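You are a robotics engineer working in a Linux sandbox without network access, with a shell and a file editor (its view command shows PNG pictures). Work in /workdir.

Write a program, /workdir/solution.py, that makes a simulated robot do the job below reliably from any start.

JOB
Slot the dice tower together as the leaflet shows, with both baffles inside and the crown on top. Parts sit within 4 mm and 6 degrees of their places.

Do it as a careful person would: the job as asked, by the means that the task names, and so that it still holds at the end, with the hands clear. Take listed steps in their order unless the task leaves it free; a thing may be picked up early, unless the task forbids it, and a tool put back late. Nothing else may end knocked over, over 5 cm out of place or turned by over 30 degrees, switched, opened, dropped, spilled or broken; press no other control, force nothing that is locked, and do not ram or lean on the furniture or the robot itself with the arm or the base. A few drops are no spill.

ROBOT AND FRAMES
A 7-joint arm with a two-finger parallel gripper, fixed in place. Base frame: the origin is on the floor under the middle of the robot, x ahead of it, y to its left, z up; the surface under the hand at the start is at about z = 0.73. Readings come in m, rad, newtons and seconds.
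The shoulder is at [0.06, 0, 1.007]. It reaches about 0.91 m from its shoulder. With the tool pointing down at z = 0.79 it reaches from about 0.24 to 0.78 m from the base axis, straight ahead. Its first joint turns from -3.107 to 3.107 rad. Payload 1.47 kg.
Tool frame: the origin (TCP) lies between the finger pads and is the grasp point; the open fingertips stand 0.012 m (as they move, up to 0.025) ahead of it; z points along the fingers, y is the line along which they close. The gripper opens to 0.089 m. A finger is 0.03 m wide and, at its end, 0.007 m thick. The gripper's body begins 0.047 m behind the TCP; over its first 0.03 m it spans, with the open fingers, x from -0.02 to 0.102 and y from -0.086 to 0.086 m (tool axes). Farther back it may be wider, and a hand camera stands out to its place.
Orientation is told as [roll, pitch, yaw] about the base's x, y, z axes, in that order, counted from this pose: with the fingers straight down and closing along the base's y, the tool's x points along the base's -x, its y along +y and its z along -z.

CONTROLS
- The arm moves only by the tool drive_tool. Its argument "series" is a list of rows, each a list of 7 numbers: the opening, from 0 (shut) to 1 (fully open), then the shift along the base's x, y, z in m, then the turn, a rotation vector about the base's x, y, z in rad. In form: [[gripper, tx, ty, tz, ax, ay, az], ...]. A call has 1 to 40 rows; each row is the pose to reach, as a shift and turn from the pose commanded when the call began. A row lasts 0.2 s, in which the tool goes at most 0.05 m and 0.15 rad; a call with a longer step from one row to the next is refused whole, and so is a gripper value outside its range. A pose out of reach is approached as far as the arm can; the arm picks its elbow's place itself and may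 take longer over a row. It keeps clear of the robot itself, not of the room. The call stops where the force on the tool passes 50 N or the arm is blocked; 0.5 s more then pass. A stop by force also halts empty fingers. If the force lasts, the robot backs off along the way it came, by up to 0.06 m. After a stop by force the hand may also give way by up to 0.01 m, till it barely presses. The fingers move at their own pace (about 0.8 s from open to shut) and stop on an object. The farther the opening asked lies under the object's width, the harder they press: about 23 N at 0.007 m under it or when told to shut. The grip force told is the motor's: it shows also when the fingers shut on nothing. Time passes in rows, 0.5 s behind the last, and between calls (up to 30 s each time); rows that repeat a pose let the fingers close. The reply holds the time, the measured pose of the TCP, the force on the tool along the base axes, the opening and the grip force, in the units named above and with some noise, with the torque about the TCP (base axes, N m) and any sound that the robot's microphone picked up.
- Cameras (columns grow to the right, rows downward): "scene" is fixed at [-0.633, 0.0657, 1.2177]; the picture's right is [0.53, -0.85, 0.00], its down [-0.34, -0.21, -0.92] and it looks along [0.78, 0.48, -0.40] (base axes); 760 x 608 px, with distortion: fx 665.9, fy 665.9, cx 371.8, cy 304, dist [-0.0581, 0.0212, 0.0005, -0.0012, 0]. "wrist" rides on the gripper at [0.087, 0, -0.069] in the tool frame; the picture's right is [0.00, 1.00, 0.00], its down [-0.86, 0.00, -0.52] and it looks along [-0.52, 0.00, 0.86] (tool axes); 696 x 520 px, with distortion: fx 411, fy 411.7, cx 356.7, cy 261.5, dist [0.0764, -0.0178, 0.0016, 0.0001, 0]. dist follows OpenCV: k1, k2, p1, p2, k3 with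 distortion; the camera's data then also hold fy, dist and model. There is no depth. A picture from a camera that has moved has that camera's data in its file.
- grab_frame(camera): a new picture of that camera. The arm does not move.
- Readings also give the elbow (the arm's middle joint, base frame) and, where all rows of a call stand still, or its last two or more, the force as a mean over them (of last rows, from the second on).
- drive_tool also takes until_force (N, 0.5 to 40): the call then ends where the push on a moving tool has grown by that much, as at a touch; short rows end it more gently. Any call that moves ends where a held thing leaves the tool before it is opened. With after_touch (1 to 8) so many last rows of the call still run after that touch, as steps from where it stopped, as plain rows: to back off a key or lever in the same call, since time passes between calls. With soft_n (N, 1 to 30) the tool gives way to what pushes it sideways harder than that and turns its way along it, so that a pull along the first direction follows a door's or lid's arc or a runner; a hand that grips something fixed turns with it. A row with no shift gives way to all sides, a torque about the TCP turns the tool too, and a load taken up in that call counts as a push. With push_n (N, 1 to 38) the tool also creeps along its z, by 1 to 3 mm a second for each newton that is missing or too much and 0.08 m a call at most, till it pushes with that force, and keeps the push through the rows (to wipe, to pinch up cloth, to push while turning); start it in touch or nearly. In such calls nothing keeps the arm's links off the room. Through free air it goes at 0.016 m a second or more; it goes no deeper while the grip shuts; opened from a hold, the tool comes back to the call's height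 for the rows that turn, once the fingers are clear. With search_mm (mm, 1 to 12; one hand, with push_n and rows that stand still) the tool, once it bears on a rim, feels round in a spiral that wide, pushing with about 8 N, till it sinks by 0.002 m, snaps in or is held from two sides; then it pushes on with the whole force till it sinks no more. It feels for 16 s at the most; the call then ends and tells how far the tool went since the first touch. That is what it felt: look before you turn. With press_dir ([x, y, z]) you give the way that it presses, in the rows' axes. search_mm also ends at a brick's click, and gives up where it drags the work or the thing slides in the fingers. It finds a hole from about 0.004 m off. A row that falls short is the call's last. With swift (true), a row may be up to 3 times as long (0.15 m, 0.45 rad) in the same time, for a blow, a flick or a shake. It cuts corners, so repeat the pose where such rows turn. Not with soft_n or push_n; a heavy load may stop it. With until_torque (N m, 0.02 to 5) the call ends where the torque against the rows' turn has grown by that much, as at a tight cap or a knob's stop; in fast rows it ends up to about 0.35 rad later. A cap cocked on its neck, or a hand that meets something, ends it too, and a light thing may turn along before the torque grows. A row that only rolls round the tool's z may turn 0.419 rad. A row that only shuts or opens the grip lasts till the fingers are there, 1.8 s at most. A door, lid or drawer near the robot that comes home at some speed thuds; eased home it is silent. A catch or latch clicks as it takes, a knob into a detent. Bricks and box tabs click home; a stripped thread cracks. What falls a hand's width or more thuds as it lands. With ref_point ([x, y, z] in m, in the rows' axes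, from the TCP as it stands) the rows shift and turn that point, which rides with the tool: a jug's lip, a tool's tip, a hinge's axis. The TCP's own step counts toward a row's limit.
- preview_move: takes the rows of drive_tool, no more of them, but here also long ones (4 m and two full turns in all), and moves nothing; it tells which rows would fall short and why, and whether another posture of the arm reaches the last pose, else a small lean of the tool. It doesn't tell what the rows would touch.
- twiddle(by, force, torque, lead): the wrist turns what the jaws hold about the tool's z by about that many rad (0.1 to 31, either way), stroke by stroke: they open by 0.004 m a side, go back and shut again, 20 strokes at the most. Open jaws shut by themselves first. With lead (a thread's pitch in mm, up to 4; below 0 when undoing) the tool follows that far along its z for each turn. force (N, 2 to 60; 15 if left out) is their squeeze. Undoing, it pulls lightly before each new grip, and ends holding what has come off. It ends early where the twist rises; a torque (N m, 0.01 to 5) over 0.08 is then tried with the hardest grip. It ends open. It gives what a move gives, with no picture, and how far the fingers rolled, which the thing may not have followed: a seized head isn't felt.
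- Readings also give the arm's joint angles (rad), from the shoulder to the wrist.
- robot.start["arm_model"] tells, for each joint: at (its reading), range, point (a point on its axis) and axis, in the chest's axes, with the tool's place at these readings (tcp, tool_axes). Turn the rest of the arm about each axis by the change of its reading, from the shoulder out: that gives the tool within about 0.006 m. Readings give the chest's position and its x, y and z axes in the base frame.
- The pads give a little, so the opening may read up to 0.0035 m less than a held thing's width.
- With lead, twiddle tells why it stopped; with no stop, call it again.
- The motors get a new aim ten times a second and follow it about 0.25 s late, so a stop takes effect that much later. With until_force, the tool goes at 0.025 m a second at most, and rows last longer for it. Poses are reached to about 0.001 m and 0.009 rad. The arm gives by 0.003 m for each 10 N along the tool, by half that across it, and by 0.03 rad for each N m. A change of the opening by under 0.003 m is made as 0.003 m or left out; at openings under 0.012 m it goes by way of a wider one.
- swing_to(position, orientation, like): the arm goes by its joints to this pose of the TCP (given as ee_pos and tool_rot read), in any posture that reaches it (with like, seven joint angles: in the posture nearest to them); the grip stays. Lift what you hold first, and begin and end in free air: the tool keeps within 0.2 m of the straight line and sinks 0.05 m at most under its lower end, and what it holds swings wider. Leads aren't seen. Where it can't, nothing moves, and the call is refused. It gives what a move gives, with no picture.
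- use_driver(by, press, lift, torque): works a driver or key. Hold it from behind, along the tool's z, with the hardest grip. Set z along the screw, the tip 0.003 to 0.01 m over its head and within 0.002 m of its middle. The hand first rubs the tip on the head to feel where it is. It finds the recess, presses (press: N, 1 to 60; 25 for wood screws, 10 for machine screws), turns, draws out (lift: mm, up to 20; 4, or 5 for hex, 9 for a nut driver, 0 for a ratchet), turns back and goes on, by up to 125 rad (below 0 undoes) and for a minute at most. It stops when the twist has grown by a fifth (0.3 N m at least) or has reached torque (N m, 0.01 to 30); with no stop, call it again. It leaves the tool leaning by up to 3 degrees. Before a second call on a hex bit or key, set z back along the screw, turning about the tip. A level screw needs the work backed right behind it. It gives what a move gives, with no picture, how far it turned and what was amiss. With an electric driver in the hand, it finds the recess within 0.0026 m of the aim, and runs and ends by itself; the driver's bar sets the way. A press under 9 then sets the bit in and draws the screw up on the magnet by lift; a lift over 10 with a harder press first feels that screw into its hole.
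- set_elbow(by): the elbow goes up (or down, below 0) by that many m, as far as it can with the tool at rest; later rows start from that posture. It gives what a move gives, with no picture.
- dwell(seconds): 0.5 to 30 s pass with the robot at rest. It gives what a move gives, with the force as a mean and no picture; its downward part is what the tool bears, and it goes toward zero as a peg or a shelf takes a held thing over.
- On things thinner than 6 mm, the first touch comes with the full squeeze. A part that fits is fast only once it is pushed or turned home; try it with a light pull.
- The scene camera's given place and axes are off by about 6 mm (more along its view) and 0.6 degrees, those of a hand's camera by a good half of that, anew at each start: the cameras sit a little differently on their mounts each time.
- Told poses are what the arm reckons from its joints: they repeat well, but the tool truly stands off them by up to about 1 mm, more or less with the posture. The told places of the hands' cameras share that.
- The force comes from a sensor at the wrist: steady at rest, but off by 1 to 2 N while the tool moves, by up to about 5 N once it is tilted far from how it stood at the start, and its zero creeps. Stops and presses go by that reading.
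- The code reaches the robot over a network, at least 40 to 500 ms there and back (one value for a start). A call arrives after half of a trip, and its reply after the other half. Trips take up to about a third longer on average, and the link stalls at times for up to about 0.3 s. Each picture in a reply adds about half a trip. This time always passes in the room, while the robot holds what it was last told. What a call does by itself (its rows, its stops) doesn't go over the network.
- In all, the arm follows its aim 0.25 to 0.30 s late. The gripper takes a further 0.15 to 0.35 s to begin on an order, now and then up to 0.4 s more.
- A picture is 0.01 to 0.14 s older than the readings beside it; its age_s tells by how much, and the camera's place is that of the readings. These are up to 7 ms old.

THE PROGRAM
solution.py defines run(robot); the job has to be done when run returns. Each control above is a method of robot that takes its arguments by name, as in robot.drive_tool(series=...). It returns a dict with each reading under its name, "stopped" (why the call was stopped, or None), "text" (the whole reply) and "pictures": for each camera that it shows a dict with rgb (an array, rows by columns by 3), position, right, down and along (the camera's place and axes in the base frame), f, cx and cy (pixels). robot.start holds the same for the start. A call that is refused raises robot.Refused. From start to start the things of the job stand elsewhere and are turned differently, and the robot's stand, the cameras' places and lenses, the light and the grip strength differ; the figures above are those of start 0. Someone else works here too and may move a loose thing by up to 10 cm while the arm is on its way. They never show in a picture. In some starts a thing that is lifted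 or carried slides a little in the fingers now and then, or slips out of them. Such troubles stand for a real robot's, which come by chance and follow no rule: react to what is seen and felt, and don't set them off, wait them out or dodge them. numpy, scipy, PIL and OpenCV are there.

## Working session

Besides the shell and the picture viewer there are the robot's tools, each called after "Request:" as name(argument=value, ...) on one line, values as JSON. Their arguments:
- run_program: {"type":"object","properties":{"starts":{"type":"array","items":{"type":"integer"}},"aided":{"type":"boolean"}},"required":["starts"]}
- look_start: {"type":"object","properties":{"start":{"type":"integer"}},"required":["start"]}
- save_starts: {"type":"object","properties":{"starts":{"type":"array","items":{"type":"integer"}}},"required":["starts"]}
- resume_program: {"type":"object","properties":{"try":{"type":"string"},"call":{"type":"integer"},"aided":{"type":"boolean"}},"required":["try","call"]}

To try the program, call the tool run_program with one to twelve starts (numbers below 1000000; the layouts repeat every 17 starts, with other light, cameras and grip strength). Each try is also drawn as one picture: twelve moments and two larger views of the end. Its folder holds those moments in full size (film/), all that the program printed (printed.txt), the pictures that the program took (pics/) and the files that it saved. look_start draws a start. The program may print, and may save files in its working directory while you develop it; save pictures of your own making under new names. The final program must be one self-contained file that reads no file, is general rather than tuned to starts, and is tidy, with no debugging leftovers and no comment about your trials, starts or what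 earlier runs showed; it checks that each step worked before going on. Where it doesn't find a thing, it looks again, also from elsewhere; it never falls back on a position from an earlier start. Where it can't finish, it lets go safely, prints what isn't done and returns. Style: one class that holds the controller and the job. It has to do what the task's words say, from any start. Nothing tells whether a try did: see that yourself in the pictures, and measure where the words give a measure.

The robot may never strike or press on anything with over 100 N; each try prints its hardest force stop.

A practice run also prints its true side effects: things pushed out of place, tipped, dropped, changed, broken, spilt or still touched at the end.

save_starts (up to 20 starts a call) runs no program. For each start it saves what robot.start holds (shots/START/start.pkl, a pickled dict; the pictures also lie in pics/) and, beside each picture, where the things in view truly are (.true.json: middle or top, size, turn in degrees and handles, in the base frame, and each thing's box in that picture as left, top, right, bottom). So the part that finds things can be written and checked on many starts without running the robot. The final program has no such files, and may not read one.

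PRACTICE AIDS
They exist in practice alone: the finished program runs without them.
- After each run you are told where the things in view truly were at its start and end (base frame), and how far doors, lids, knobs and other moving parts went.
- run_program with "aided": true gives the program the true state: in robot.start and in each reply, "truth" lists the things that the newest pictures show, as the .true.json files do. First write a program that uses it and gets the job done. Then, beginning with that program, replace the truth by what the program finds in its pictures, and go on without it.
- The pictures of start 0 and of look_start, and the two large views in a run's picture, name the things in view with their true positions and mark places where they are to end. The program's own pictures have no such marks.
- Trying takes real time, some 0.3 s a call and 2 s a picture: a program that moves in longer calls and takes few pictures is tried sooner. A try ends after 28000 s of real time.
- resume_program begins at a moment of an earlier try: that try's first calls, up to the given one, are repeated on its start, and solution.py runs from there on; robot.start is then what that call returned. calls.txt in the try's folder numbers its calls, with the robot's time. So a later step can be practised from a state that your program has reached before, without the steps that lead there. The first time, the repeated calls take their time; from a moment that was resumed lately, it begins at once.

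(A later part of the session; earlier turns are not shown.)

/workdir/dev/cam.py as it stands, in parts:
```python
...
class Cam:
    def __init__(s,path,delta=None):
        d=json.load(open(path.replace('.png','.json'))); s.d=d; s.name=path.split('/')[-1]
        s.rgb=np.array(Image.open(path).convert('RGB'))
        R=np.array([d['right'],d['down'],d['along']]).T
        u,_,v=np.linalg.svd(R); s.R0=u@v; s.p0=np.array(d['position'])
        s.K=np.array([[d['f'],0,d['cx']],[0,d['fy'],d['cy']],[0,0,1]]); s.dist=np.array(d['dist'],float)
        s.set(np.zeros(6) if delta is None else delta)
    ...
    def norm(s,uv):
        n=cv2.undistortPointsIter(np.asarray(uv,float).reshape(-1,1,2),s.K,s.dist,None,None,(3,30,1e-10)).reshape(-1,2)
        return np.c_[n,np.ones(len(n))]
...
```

View /workdir/pics/a.png

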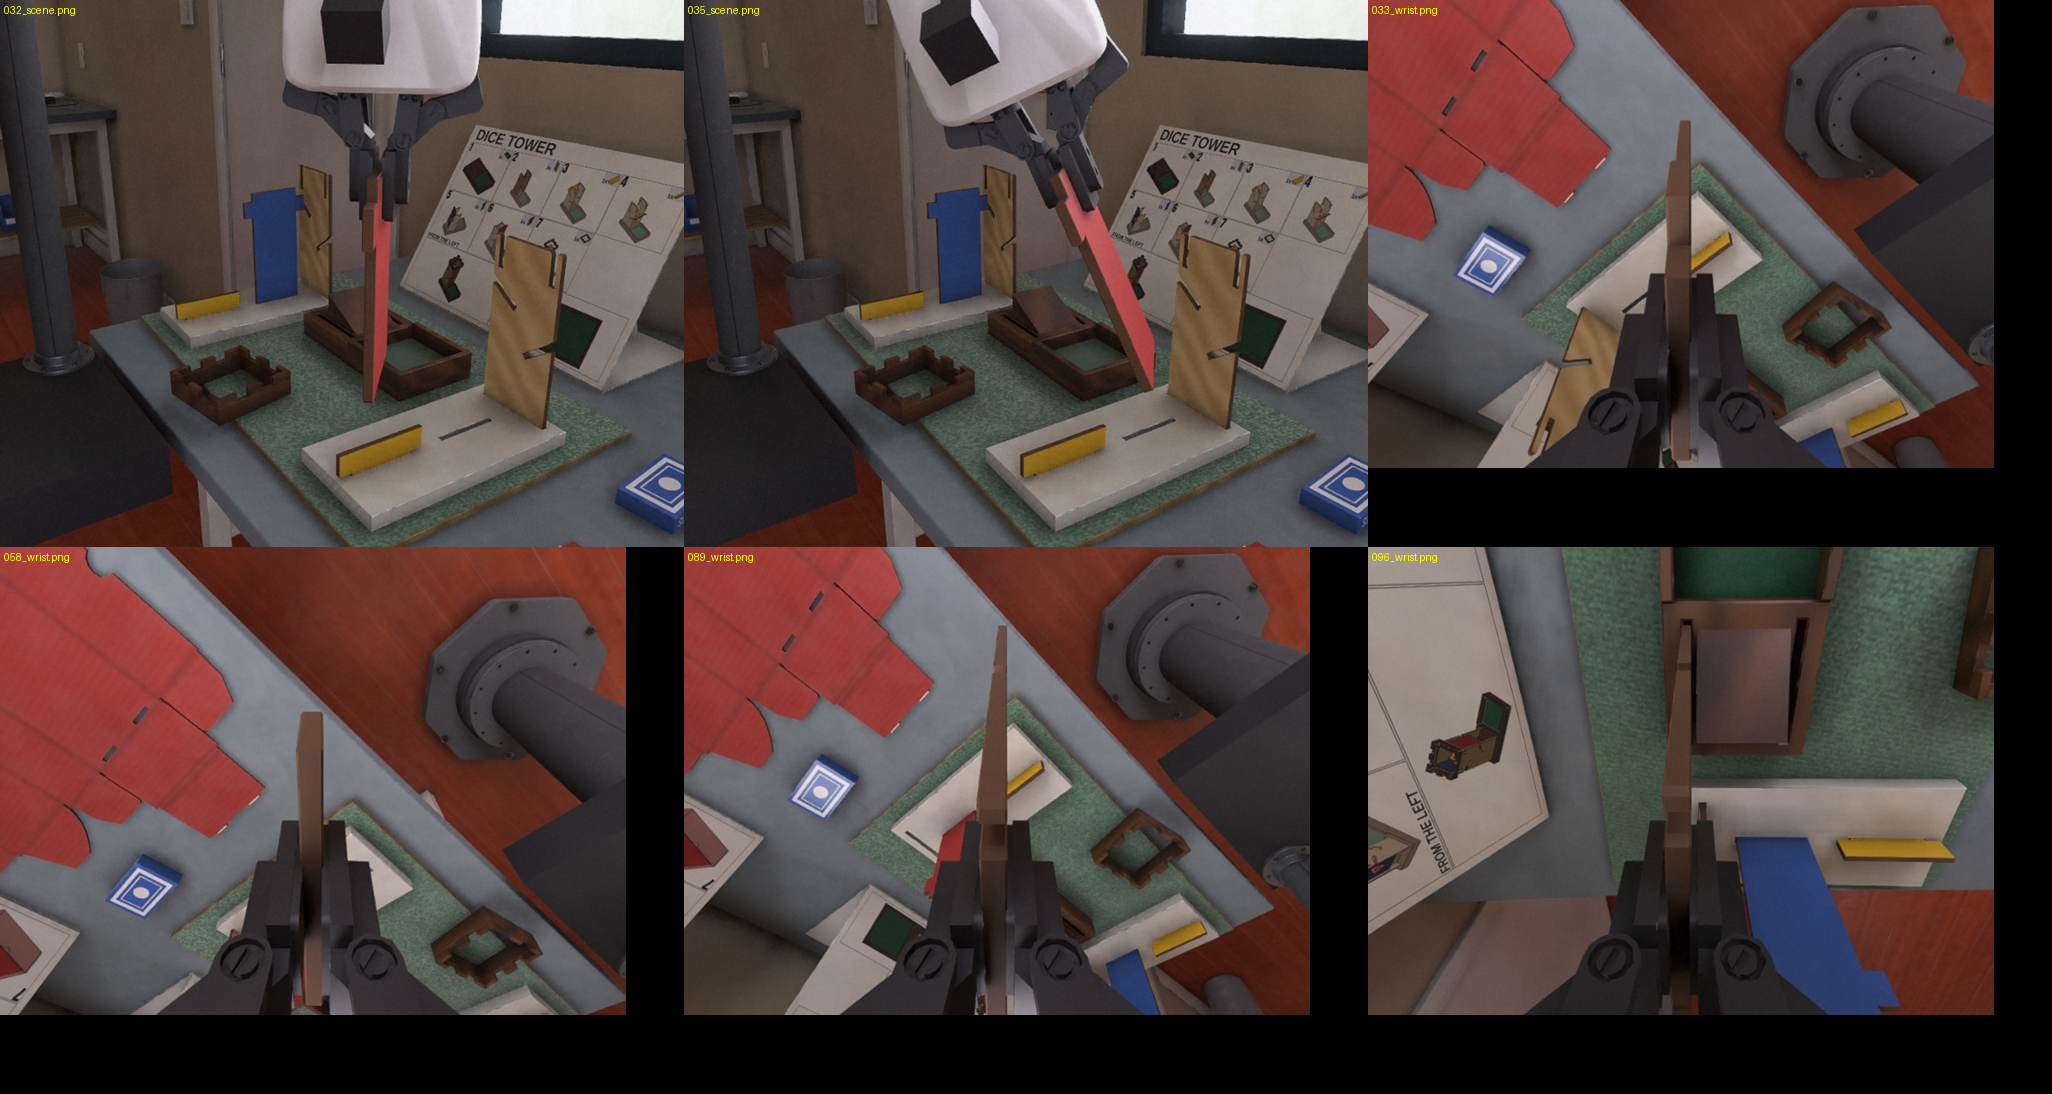

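```bash
mkdir -p /workdir/dev/src; cd /workdir; cat > dev/src/a_geom.py <<'E'
"""Slots the dice tower together: walls, baffles, end panels and crown, in the leaflet's order.

Lengths are in mm and angles in degrees; poses are 4 x 4 matrices in the robot's base frame.
Things are found by fitting their known shapes to the hand camera's pictures.
"""
import itertools
from types import SimpleNamespace

import cv2
import numpy as np
from numpy.linalg import inv, norm
from scipy.optimize import least_squares
from scipy.sparse.csgraph import dijkstra
from scipy.spatial.transform import Rotation

TABLE, FELT = 730.0, 739.0
SHOULDER = np.array([60.0, 0.0, 1007.0])
DOWN = np.diag([-1.0, 1.0, -1.0])
UP = np.array([0.0, 0.0, 1.0])
SLOPE = 35.0
TOWER_X, WALL_Y, GROOVE_Z, WALL_HEIGHT = -55.0, 39.0, 12.0, 210.0
SLOT_ENDS = {-1: (-9.3, 134.1), 1: (9.3, 85.6)}


# ---------------------------------------------------------------- geometry

def pose(x=0.0, y=0.0, z=0.0, yaw=0.0, pitch=0.0, roll=0.0):
    T = np.eye(4)
    T[:3, :3] = Rotation.from_euler("ZYX", [yaw, pitch, roll], degrees=True).as_matrix()
    T[:3, 3] = x, y, z
    return T


def nudge(step):
    """The pose of a shift and a rotation vector."""
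    T = pose(*step[:3])
    T[:3, :3] = Rotation.from_rotvec(step[3:], degrees=True).as_matrix()
    return T


def step_of(T):
    return np.r_[T[:3, 3], Rotation.from_matrix(T[:3, :3]).as_rotvec(degrees=True)]


def apart(A, B):
    """Distance and angle between two poses."""
    step = step_of(inv(A) @ B)
    return norm(step[:3]), norm(step[3:])


def carry(T, points):
    return points @ T[:3, :3].T + T[:3, 3]


def heading(vector):
    return np.degrees(np.arctan2(vector[1], vector[0]))


def wrap(angle):
    return (angle + 180.0) % 360.0 - 180.0


def cross2(a, b):
    return a[..., 0] * b[..., 1] - a[..., 1] * b[..., 0]


def prism(plane, outline, low, high):
    """An outline in the plane 'xy', 'xz' or 'yz', drawn out along the third axis."""
    axes = {"xy": [0, 1, 2], "xz": [0, 2, 1], "yz": [1, 2, 0]}[plane]
    return SimpleNamespace(axes=axes, outline=np.array(outline, float), low=low, high=high)


def block(x0, x1, y0, y1, z0, z1):
    return prism("xy", [(x0, y0), (x1, y0), (x1, y1), (x0, y1)], z0, z1)


def mirrored(half):
    return list(half) + [(-u, v) for u, v in reversed(half)]


def corners(solid):
    """The corners of a prism's two faces."""
    faces = [np.c_[solid.outline, np.full(len(solid.outline), w)] for w in (solid.low, solid.high)]
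    return np.array(faces)[..., np.argsort(solid.axes)]


def pierced(solid, starts, ends):
    """Which of the segments pass through the prism."""
    a, d = starts[:, solid.axes], (ends - starts)[:, solid.axes] + [1e-7, 2e-7, 3e-7]
    faces = (np.array([[solid.low], [solid.high]]) - a[:, 2]) / d[:, 2]
    enter, leave = faces.min(0).clip(0, None), faces.max(0).clip(None, 1)
    hits = enter < leave
    sides = np.roll(solid.outline, -1, 0) - solid.outline
    gap, d = solid.outline - a[hits, None, :2], d[hits, None, :2]
    skew = cross2(d, sides)
    along, on_side = cross2(gap, sides) / skew, cross2(gap, d) / skew
    ahead = (on_side >= 0) & (on_side < 1) & (along > enter[hits, None])
    hits[hits] = (ahead.sum(1) % 2 == 1) | (ahead & (along < leave[hits, None])).any(1)
    return hits


def inside(solids, points):
    return np.any([pierced(solid, points, points) for solid in solids], axis=0)


def bounds(solid):
    points = corners(solid).reshape(-1, 3)
    return np.array([points.min(0), points.max(0)])


def skin(boxes, spacing=10.0):
    """Points all over the faces of the boxes."""
    points = []
    for low, high in boxes:
        axes = [np.linspace(a, b, int((b - a) / spacing) + 2) for a, b in zip(low, high)]
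        grid = np.stack(np.meshgrid(*axes), -1).reshape(-1, 3)
        points.append(grid[((grid == low) | (grid == high)).any(1)])
    return np.vstack(points)


def shape(*solids):
    """A union of prisms, with points and directions along its real edges."""
    points, tangents = [], []
    for solid in solids:
        faces = corners(solid)
        starts = np.vstack([faces[0], faces[1], faces[0]])
        ends = np.vstack([*np.roll(faces, -1, 1), faces[1]])
        for a, b in zip(starts, ends):
            length = norm(b - a)
            if length > 4.5:
                count = int(np.clip(length / 3, 4, 30))
                points.append(a + np.outer((np.arange(count) + 1) / (count + 1), b - a))
                tangents.append(np.tile((b - a) / length, (count, 1)))
    points, tangents = np.vstack(points), np.vstack(tangents)
    across = np.cross(tangents, [0.31, 0.57, 0.76])
    across *= 0.3 / norm(across, axis=1, keepdims=True)
    filled = sum(inside(solids, points + np.cos(a) * across + np.sin(a) * np.cross(tangents, across))
                 for a in np.arange(16) * np.pi / 8)
    real = (filled != 8) & (filled != 16)
    boxes = np.array([bounds(solid) for solid in solids])
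    return SimpleNamespace(solids=solids, points=points[real], tangents=tangents[real], boxes=boxes,
                           hull=np.array([boxes[:, 0].min(0), boxes[:, 1].max(0)]))


# ---------------------------------------------------------------- the things of the job
# A plate's frame lies in the middle of its top edge, with y across its thickness and z up.

def wall_shape():
    def flank(side):
        x, z = abs(SLOT_ENDS[side][0]), SLOT_ENDS[side][1]
        slot = [(35.7, 19.3), (32.0, 18.2), (2.0, -2.9), (-2.0, 2.9), (29.0, 24.6), (35.7, 32.0)]
        top = [(45, 208.5), (43.5, 210), (40, 210), (38.5, 208), (38.5, 174), (31.5, 174),
               (31.5, 208), (30, 210)]
        outline = [(45, 0)] + [(x + u, z + v) for u, v in slot] + top
        return [(side * u, v - WALL_HEIGHT) for u, v in outline]
    return shape(prism("xz", flank(1) + flank(-1)[::-1], -3, 3))


def panel_shape(height):
    half = [(35.6, 0), (35.6, -12), (49, -12), (49, -36), (35.6, -36), (35.6, -height)]
    return shape(prism("xz", mirrored(half), -3, 3))


def baffle_shape():
    half = [(49, 0), (49, -24), (35.6, -24), (35.6, -39), (32.6, -42)]
    return shape(prism("xz", mirrored(half), -3, 3))


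def base_shape():
    grooved = [(56, 0), (56, 30), (44, 30), (42.3, 28), (42.3, 12), (35.7, 12), (35.7, 28), (34, 30)]
    tray = [(56, 0), (56, 34), (48, 34), (48, 12)]
    return shape(block(-112, -101, -56, 56, 0, 30), prism("yz", mirrored(grooved), -101, -9),
                 block(-9, 2, -56, 56, 0, 30), prism("yz", mirrored(tray), 2, 104),
                 block(104, 112, -56, 56, 0, 34),
                 prism("xz", [(-84, 30), (-84, 66), (-15, 30)], -32.5, 32.5))


def crown_shape():
    def side(end, corner):
        return mirrored([(end, 0), (end, 32), (corner, 32), (corner, 22), (9.7, 22), (9.7, 32)])
    return shape(prism("xz", side(52, 26.4), 43, 49), prism("xz", side(52, 26.4), -49, -43),
                 prism("yz", side(43, 29.3), 46, 52), prism("yz", side(43, 29.3), -52, -46))


def board_shape():
    return shape(block(-300, 300, -180, 180, -9, 0), block(-270, -160, -160, 100, 0, 16),
                 block(160, 270, -160, 100, 0, 16))


def hand_solids(opening):
    """The gripper with its camera, and the wrist behind it, in the tool's frame."""
    pad, tip = opening / 2, 26 - 13 * (opening / 89) ** 2
    solids = [block(-30, 30, -55, 55, -80, -37), block(-36, 36, -53, 53, -150, -80),
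              block(-58, -36, -18, 18, -122, -78), block(76, 112, -14, 14, -102, -63),
              block(36, 90, -6, 6, -135, -98), block(-42, 42, -42, 42, -290, -150)]
    for side in (-1, 1):
        for x, y0, y1, z0, z1 in ((16, pad, pad + 12, tip - 38, tip),
                                  (16, pad + 2, pad + 26, tip - 63, tip - 34),
                                  (8, pad + 26, 60 + pad * 0.6, -60, tip - 48)):
            solids.append(block(-x, x, *sorted((side * y0, side * y1)), z0, z1))
    return solids

E
cat > dev/src/b_vision.py <<'E'

# ---------------------------------------------------------------- vision

def make_view(picture):
    """A picture with its lens and its camera's pose as the robot tells it."""
    told = pose(*np.multiply(picture["position"], 1e3))
    left, _, right = np.linalg.svd(np.array([picture[axis] for axis in ("right", "down", "along")]).T)
    told[:3, :3] = left @ right
    rgb = np.ascontiguousarray(picture["rgb"][..., :3], np.uint8)
    lens = np.array([[picture["f"], 0, picture["cx"]], [0, picture.get("fy", picture["f"]), picture["cy"]],
                     [0, 0, 1]])
    return SimpleNamespace(rgb=rgb, tones=cv2.GaussianBlur(16 * np.sqrt(rgb, dtype=np.float32), None, 0.6),
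                           lens=lens, dist=np.array(picture.get("dist", np.zeros(5)), float),
                           told=told, T=told, tool=None, riders=[])


def project(view, points):
    """The points' pixels, far off the picture for those that the camera doesn't face."""
    local = carry(inv(view.T), points)
    depth = np.maximum(local[..., 2], 1e-3)
    x, y = local[..., 0] / depth, local[..., 1] / depth
    k1, k2, p1, p2, k3 = view.dist
    r2 = np.minimum(x * x + y * y, 2.0)
    gain = 1 + r2 * (k1 + r2 * (k2 + r2 * k3))
    bent = np.stack([x * gain + 2 * p1 * x * y + p2 * (r2 + 2 * x * x),
                     y * gain + 2 * p2 * x * y + p1 * (r2 + 2 * y * y)], -1)
    return np.where(r2[..., None] < 2.0, bent * np.diag(view.lens)[:2] + view.lens[:2, 2], -1e4)


def sights(view, pixels):
    """Unit rays through the pixels, in the camera's frame."""
    flat = cv2.undistortPoints(np.asarray(pixels, float).reshape(-1, 1, 2), view.lens, view.dist)
    rays = np.c_[flat.reshape(-1, 2), np.ones(len(flat))]
    return rays / norm(rays, axis=1, keepdims=True)


def visible(view, points, others=(), border=5):
    """Which points show in the picture, behind neither the hand nor any of the (solids, pose) pairs."""
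    pixels = project(view, points)
    seen = (pixels > border).all(1) & (pixels < np.array(view.rgb.shape[1::-1]) - border).all(1)
    eye = view.T[:3, 3]
    points = points + 0.4 * (eye - points) / norm(eye - points, axis=1, keepdims=True)
    for solids, T in [*others, *view.riders]:
        to_local = inv(T)
        starts, end = carry(to_local, points[seen]), carry(to_local, eye)
        seen[seen] = ~np.any([pierced(solid, starts, end) for solid in solids], axis=0)
    return seen


def sample(image, pixels):
    pixels = pixels.astype(np.float32)
    return cv2.remap(image, pixels[..., 0], pixels[..., 1], cv2.INTER_LINEAR,
                     borderMode=cv2.BORDER_REPLICATE)


def chroma(rgb):
    """Red over green, and green over blue, whatever the brightness."""
    red, green, blue = np.moveaxis(rgb.astype(np.float32), -1, 0)
    return (red - green) / (red + green + 8), (green - blue) / (green + blue + 8)


def edge_profiles(view, points, tangents, frame, span):
    """Edge strength across each model edge, in half pixels, and how steps of the frame shift the edge."""
    pixels = project(view, points)
    along = project(view, points + 0.1 * tangents) - pixels
    along /= norm(along, axis=1, keepdims=True) + 1e-12
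    across = along[:, ::-1] * [-1, 1]
    line = pixels[:, None] + np.arange(-span - 0.5, span + 0.6, 0.5)[:, None] * across[:, None]
    tones = sum(sample(view.tones, line + shift * along[:, None]) for shift in (-2, -1, 0, 1, 2)) / 5
    strength = norm(tones[:, 2:] - tones[:, :-2], axis=2)
    moved = [project(view, carry(frame @ nudge(0.01 * step) @ inv(frame), points)) for step in np.eye(6)]
    return strength, np.stack([((m - pixels) * across).sum(1) * 100 for m in moved], 1)


def nearest_edges(strength, expected, span):
    """Where each profile has its best peak near the expected offset, and whether it has one."""
    offsets = np.arange(1, strength.shape[1] - 1) / 2 - span
    before, middle, after = strength[:, :-2], strength[:, 1:-1], strength[:, 2:]
    peaks = (middle >= before) & (middle > after) & (middle > 2.0)
    merit = peaks * np.sqrt(middle) * np.exp(-0.5 * ((offsets - expected[:, None]) / 1.2) ** 2)
    best = np.arange(len(merit)), merit.argmax(1)
    bend = np.minimum(before[best] - 2 * middle[best] + after[best], -1e-6)
    return offsets[best[1]] + 0.25 * (before[best] - after[best]) / bend, middle[best] * (merit[best] > 0.05)


def search_step(strength, slopes, spread, span):
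    """The step, within about twice the spread, that lays most model edges on picture edges."""
    random = np.random.default_rng(0)
    keep = random.permutation(len(slopes))[:500]
    merit, slopes = strength[keep] / (strength[keep] + 8), slopes[keep]
    merit[:, [0, -1]] = merit.mean()
    best = np.zeros((1, 6))
    for scale in (1.0, 0.4, 0.15, 0.06):
        steps = np.vstack([best, best[random.integers(len(best), size=2500)]
                           + random.normal(size=(2500, 6)) * spread * scale])
        columns = np.rint(2 * (steps @ slopes.T + span)).astype(int).clip(0, merit.shape[1] - 1)
        scores = merit[np.arange(len(merit)), columns].mean(1)
        scores -= 0.002 * ((steps / (spread + 1e-9)) ** 2).sum(1)
        best = steps[np.argsort(-scores)[:12]]
    return best[0]


def fit(parts, frame, views, spread, others=(), rounds=3):
    """Moves the (shape, pose) parts as one until their edges lie on those of the pictures.

    The spread tells how far they may be off, along and about the frame's axes. Returns the motion,
    the share of visible edge points that found an edge, and the number of visible points.
    """
    spread = np.array(spread, float)
    motion, total, share, count = np.eye(4), np.zeros(6), 0.0, 0
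    for round_ in range(rounds):
        placed = [(form, motion @ T) for form, T in parts]
        points = np.vstack([carry(T, form.points) for form, T in placed])
        tangents = np.vstack([form.tangents @ T[:3, :3].T for form, T in placed])
        blockers = [(form.solids, T) for form, T in [*placed, *others]]
        span = 40 if round_ == 0 else 6
        data = []
        for view in views:
            rays = points - view.T[:3, 3]
            seen = visible(view, points, blockers)
            seen &= norm(np.cross(rays, tangents), axis=1) > 0.1 * norm(rays, axis=1)
            if seen.any():
                data.append(edge_profiles(view, points[seen], tangents[seen], motion @ frame, span))
        count = sum(len(slopes) for _, slopes in data)
        if count < 12:
            return SimpleNamespace(motion=np.eye(4), share=0.0, count=count)
        strength, slopes = (np.vstack(column) for column in zip(*data))
        step = search_step(strength, slopes, spread, span) if round_ == 0 else np.zeros(6)
        stiffness = np.diag(2.0 / (spread + 1e-4) ** 2)
        for _ in range(6):
            found, height = nearest_edges(strength, slopes @ step, span)
            weight = height / (height + 6) / (1 + ((found - slopes @ step) / 0.6) ** 2) ** 2
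            step = np.linalg.solve(slopes.T * weight @ slopes + stiffness,
                                   slopes.T * weight @ found - stiffness @ total)
        share = np.mean((np.abs(found - slopes @ step) < 0.8) & (height > 3))
        total += step
        motion = motion @ frame @ nudge(step) @ inv(frame)
    return SimpleNamespace(motion=motion, share=share, count=count)


def hand_eye(views):
    """The camera's true pose in its told frame, from features that several views share."""
    sift, features, pairs = cv2.SIFT_create(2500, contrastThreshold=0.01), [], []
    for view in views:
        keys, marks = sift.detectAndCompute(cv2.cvtColor(view.rgb, cv2.COLOR_RGB2GRAY), None)
        features.append((sights(view, np.array([key.pt for key in keys]) - 0.25), marks))
    for i, j in itertools.combinations(range(len(views)), 2):
        matches = cv2.BFMatcher().knnMatch(features[i][1], features[j][1], k=2)
        good = [(a.queryIdx, a.trainIdx) for a, b in matches if a.distance < 0.75 * b.distance]
        if len(good) >= 8 and apart(views[i].told, views[j].told)[0] > 30:
            first, second = np.array(good).T
            pairs.append([views[i].told, views[j].told, features[i][0][first], features[j][0][second]])

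    def meeting(step, told_a, told_b, rays_a, rays_b):
        A, B = told_a @ nudge(step), told_b @ nudge(step)
        a, b, baseline = rays_a @ A[:3, :3].T, rays_b @ B[:3, :3].T, B[:3, 3] - A[:3, 3]
        normal = np.cross(a, b)
        size = norm(normal, axis=1)
        far_a, far_b = ((np.cross(baseline, ray) * normal).sum(1) / size ** 2 for ray in (b, a))
        miss = normal @ baseline / size / (np.abs(far_a) + np.abs(far_b)) * 2 * views[0].lens[0, 0]
        return miss, A[2, 3] + far_a * a[:, 2]

    def misses(step):
        return np.concatenate([meeting(step, *pair)[0] for pair in pairs] + [step / [9, 9, 9, 1, 1, 1]])

    step = np.zeros(6)
    for limit in (25, 6, 2.5):
        for pair in pairs:
            miss, height = meeting(step, *pair)
            keep = (np.abs(miss) < limit) & (np.abs(height - TABLE - 100) < 140)
            pair[2:] = pair[2][keep], pair[3][keep]
        step = least_squares(misses, step, loss="soft_l1", f_scale=0.5).x
    return nudge(step), sum(len(pair[2]) for pair in pairs)


def top_view(views, centre, reach, cell, paint, others=()):
    """The mean of paint(rgb) over the views, on a level grid about the centre; 0 where none sees."""
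    axis = np.arange(-reach, reach + 1, cell)
    grid = np.stack([*np.meshgrid(axis, axis), np.zeros((len(axis),) * 2)], -1) + centre
    total, count = 0.0, 1e-3
    for view in views:
        seen = visible(view, grid.reshape(-1, 3), others).reshape(grid.shape[:2])
        colours = sample(cv2.GaussianBlur(view.rgb, None, 1.5), project(view, grid))
        total, count = total + paint(colours) * seen, count + seen
    return (total / count).astype(np.float32), grid


def best_places(image, grid, pattern, size, yaws, count):
    """Level poses at which pattern(x, y) best matches the top view, the best first."""
    cell = grid[0, 1, 0] - grid[0, 0, 0]
    x, y = np.meshgrid(*[np.arange(-(size // cell), size // cell + 1) * cell] * 2)
    places = []
    for yaw in yaws:
        c, s = np.cos(np.radians(yaw)), np.sin(np.radians(yaw))
        stamp = pattern(c * x + s * y, c * y - s * x).astype(np.float32)
        scores = cv2.filter2D(image, -1, stamp / np.abs(stamp).sum(), borderType=cv2.BORDER_CONSTANT)
        at = np.unravel_index(scores.argmax(), scores.shape)
        places.append((float(scores[at]), pose(*grid[at], yaw)))
    chosen = []
    for score, T in sorted(places, key=lambda place: -place[0]):
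        if all(np.hypot(*apart(T, other)) > 15 for _, other in chosen):
            chosen.append((score, T))
    return chosen[:count]

E
cat > dev/off.py <<'E'
import sys, json, glob, time, numpy as np, cv2
from PIL import Image
G={}
for f in ('a_geom','b_vision'): exec(compile(open(f'/workdir/dev/src/{f}.py').read(),f,'exec'),globals())
def load(path,delta=None,opening=89):
    d=json.load(open(path.replace('.png','.json'))); d['rgb']=np.array(Image.open(path).convert('RGB'))
    v=make_view(d); v.name=path
    if 'wrist' in path:
        M=np.eye(4); a=np.array([-0.517,0,0.856]); M[:3,:3]=np.array([[0,1,0],np.cross(a,[0,1,0]),a]).T; M[:3,3]=86.7,0,-69.3
        v.tool=v.told@inv(M); v.riders=[(hand_solids(opening),v.tool)]
        if delta is not None: v.T=v.told@delta
    return v
def overlay(v,parts,others=(),sc=2,crop=False,gamma=0.75):
    im=cv2.resize((255*(v.rgb/255.)**gamma).astype(np.uint8),None,fx=sc,fy=sc,interpolation=cv2.INTER_CUBIC)
    bl=[(f.solids,T) for f,T in [*parts,*others]]; U=[]
    for f,T in parts:
        P=carry(T,f.points); uv=project(v,P[visible(v,P,bl)]); U.append(uv)
        for u in uv: cv2.circle(im,(int((u[0]+.5)*sc),int((u[1]+.5)*sc)),1,(0,255,255),-1)
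    U=np.vstack(U)
    if crop and len(U):
        lo=(U.min(0)*sc-40).clip(0).astype(int); hi=(U.max(0)*sc+40).astype(int); im=im[lo[1]:hi[1],lo[0]:hi[0]]
    return im
def sheet(ims,out,cols=2,w=980,h=735):
    T=[]
    for im in ims:
        s=min(w/im.shape[1],h/im.shape[0]); im=cv2.resize(im,None,fx=s,fy=s,interpolation=cv2.INTER_AREA)
        W=np.zeros((h,w,3),np.uint8); W[:im.shape[0],:im.shape[1]]=im[:h,:w]; T.append(W)
    while len(T)%cols: T.append(np.zeros_like(T[0]))
    Image.fromarray(np.vstack([np.hstack(T[i:i+cols]) for i in range(0,len(T),cols)])).save(out)
def show(T): return np.round(np.r_[T[:3,3],Rotation.from_matrix(T[:3,:3]).as_euler('ZYX',degrees=True)],2).tolist()
E
cat > dev/t1.py <<'E'
exec(open('/workdir/dev/off.py').read())
t=time.time(); B=board_shape(); BS=base_shape(); CR=crown_shape(); W=wall_shape(); BA=baffle_shape(); PB=panel_shape(187); PR=panel_shape(135)
print(time.time()-t,[len(s.points) for s in (B,BS,CR,W,BA,PB)])
fs=[f'runs/005_start11/pics/{n:03d}_wrist.png' for n in (4,8,12,14,17)]
V=[load(f) for f in fs]; t=time.time(); d,n=hand_eye(V); print(step_of(d),n,time.time()-t, np.load('runs/005_start11/delta.npy')*[1e3,1e3,1e3,57.3,57.3,57.3])
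V=[load(f,d) for f in fs]
T=pose(118,479,739,-2.4)
def plates(T): return [(W,T@pose(s*215,80,210)) for s in(-1,1)]+[(BA,T@pose(s*215,-102,42,90)) for s in(-1,1)]+[(PB,T@pose(-215,10,187,90)),(PR,T@pose(215,10,135,90))]
t=time.time(); r=fit(plates(T),T,V,[4,4,1,.1,.1,1],[(B,T)]); T=r.motion@T; print(r.share,r.count,show(T),time.time()-t)
for k,(f,P) in enumerate(plates(T)):
    r=fit([(f,P)],P,V,[2,2,1,1,.3,1],[(B,T)]+[p for j,p in enumerate(plates(T)) if j!=k]); print(round(r.share,2),r.count,show(inv(T)@r.motion@P))
Tb=T@pose(0,55,0); r=fit([(BS,Tb)],Tb,V,[5,5,1,.1,.1,3],plates(T)); Tb=r.motion@Tb; print(r.share,r.count,show(inv(T)@Tb))
sheet([overlay(v,[(B,T),(BS,Tb)]+plates(T)) for v in V[:4]],'pics/a.png')
for v in V[:3]:
    for nm,p in dict(felt=(0,-30,0),rack=(190,-50,16),base=(-108,55,30),tray=(60,55,12),table=(0,-200,-9)).items():
        c=sample(cv2.GaussianBlur(v.rgb,None,2),project(v,carry(T,np.array([[p]],float))))[0,0]; print(nm,c,np.round(chroma(c),2),end=' | ')
    print()
E
python3 dev/t1.py
```

```text
0.05140233039855957 [776, 1335, 820, 660, 210, 340]
[ 2.59539679  1.4739702   2.11509786 -0.23541413 -0.20366727 -0.12587856] 1202 1.0010273456573486 [ 2.60517082  1.52812208  1.01899131 -0.23551031 -0.20815571  0.04894119]
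0.0 0 [118.0, 479.0, 739.0, -2.4, 0.0, 0.0] 0.02055668830871582
0.0 0 [-215.0, 80.0, 210.0, -0.0, 0.0, 0.0]
0.0 0 [215.0, 80.0, 210.0, -0.0, 0.0, 0.0]
0.0 0 [-215.0, -102.0, 42.0, 90.0, 0.0, 0.0]
0.0 0 [215.0, -102.0, 42.0, 90.0, 0.0, 0.0]
0.0 0 [-215.0, 10.0, 187.0, 90.0, 0.0, 0.0]
0.0 0 [215.0, 10.0, 135.0, 90.0, 0.0, 0.0]
0.0 0 [0.0, 55.0, 0.0, -0.0, 0.0, 0.0]
felt [68 83 69] [-0.09  0.09] | rack [136 121 112] [0.06 0.04] | base [68 49 42] [0.15 0.07] | tray [33 60 43] [-0.27  0.15] | table [78 80 86] [-0.01 -0.03] | 
felt [66 80 67] [-0.09  0.08] | rack [138 123 114] [0.06 0.04] | base [63 44 34] [0.17 0.12] | tray [33 60 42] [-0.27  0.16] | table [65 67 72] [-0.01 -0.03] | 
felt [69 84 71] [-0.09  0.08] | rack [154 136 125] [0.06 0.04] | base [55 38 30] [0.17 0.11] | tray [35 63 45] [-0.26  0.16] | table [74 77 83] [-0.02 -0.04] | 
```

View /workdir/pics/a.png

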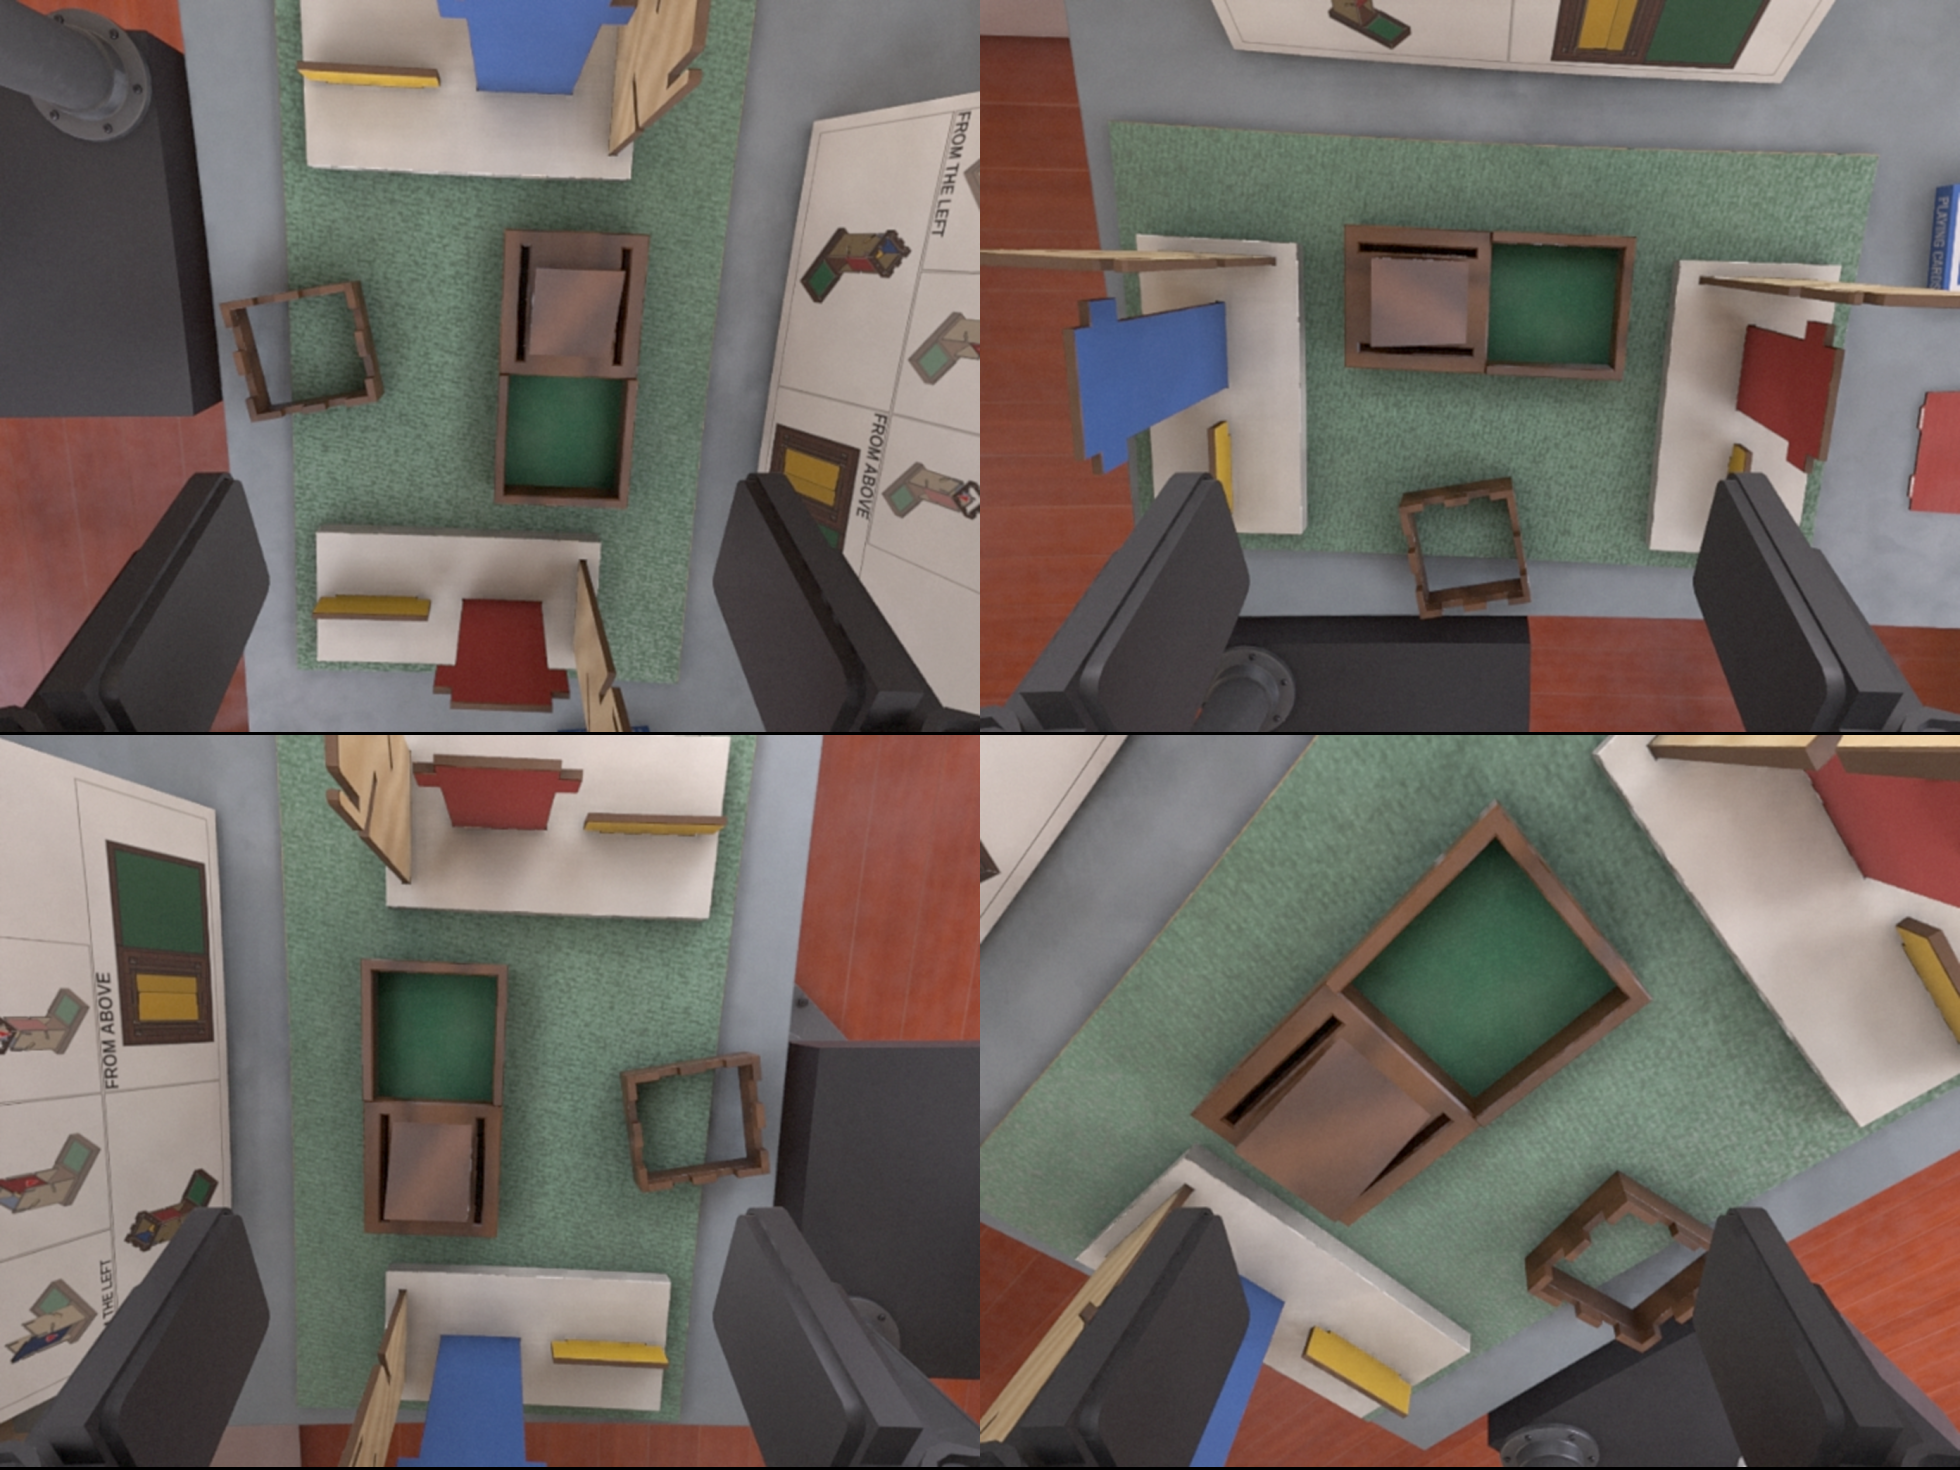

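```bash
cd /workdir; python3 - <<'E'
import re
s=open('dev/src/a_geom.py').read()
i=s.index('def hand_solids')
s=s[:i]+'''def finger_solids(opening):
    pad, tip = opening / 2, 26 - 13 * (opening / 89) ** 2
    links = ((16, pad, pad + 12, tip - 38, tip), (16, pad + 2, pad + 26, tip - 63, tip - 34),
             (8, pad + 26, 60 + pad * 0.6, -60, tip - 48))
    return [block(-x, x, *sorted((side * y0, side * y1)), z0, z1)
            for side in (-1, 1) for x, y0, y1, z0, z1 in links]


def hand_solids(opening):
    """The gripper with its camera, and the wrist behind it, in the tool's frame."""
    return finger_solids(opening) + [
        block(-30, 30, -55, 55, -80, -37), block(-36, 36, -53, 53, -150, -80),
        block(-58, -36, -18, 18, -122, -78), block(76, 112, -14, 14, -102, -63),
        block(36, 90, -6, 6, -135, -98), block(-42, 42, -42, 42, -290, -150)]

'''
open('dev/src/a_geom.py','w').write(s)
E
sed -i 's/hand_solids(opening),v.tool/finger_solids(opening),v.tool/' dev/off.py; python3 dev/t1.py
```

```text
0.052324533462524414 [776, 1335, 820, 660, 210, 340]
[ 2.59539679  1.4739702   2.11509786 -0.23541413 -0.20366727 -0.12587856] 1202 1.0107917785644531 [ 2.60517082  1.52812208  1.01899131 -0.23551031 -0.20815571  0.04894119]
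0.8266745005875441 3404 [118.27, 478.33, 738.31, -2.13, 0.04, 0.06] 0.19767379760742188
0.78 921 [-214.36, 79.98, 211.16, -0.17, -0.03, -0.03]
0.9 753 [214.92, 80.06, 210.68, 0.04, -0.12, -0.08]
0.9 371 [-214.88, -102.24, 41.99, 89.75, -0.06, -0.15]
0.81 383 [214.83, -102.63, 42.06, 90.07, -0.06, -0.08]
0.88 362 [-215.05, 10.04, 186.79, 90.08, -0.01, 0.33]
0.75 612 [215.71, 10.01, 134.23, 89.97, 0.0, -0.5]
0.7460207612456747 4335 [0.26, 54.77, 1.48, -0.06, -0.06, 0.02]
felt [69 84 70] [-0.09  0.09] | rack [136 121 112] [0.06 0.04] | base [68 49 42] [0.15 0.07] | tray [33 61 43] [-0.27  0.16] | table [79 81 86] [-0.01 -0.03] | 
felt [66 80 67] [-0.09  0.08] | rack [138 122 114] [0.06 0.03] | base [63 44 34] [0.17 0.12] | tray [33 60 42] [-0.27  0.16] | table [65 67 72] [-0.01 -0.03] | 
felt [70 85 71] [-0.09  0.09] | rack [154 136 125] [0.06 0.04] | base [55 37 29] [0.18 0.11] | tray [35 63 45] [-0.26  0.16] | table [74 77 83] [-0.02 -0.04] | 
```

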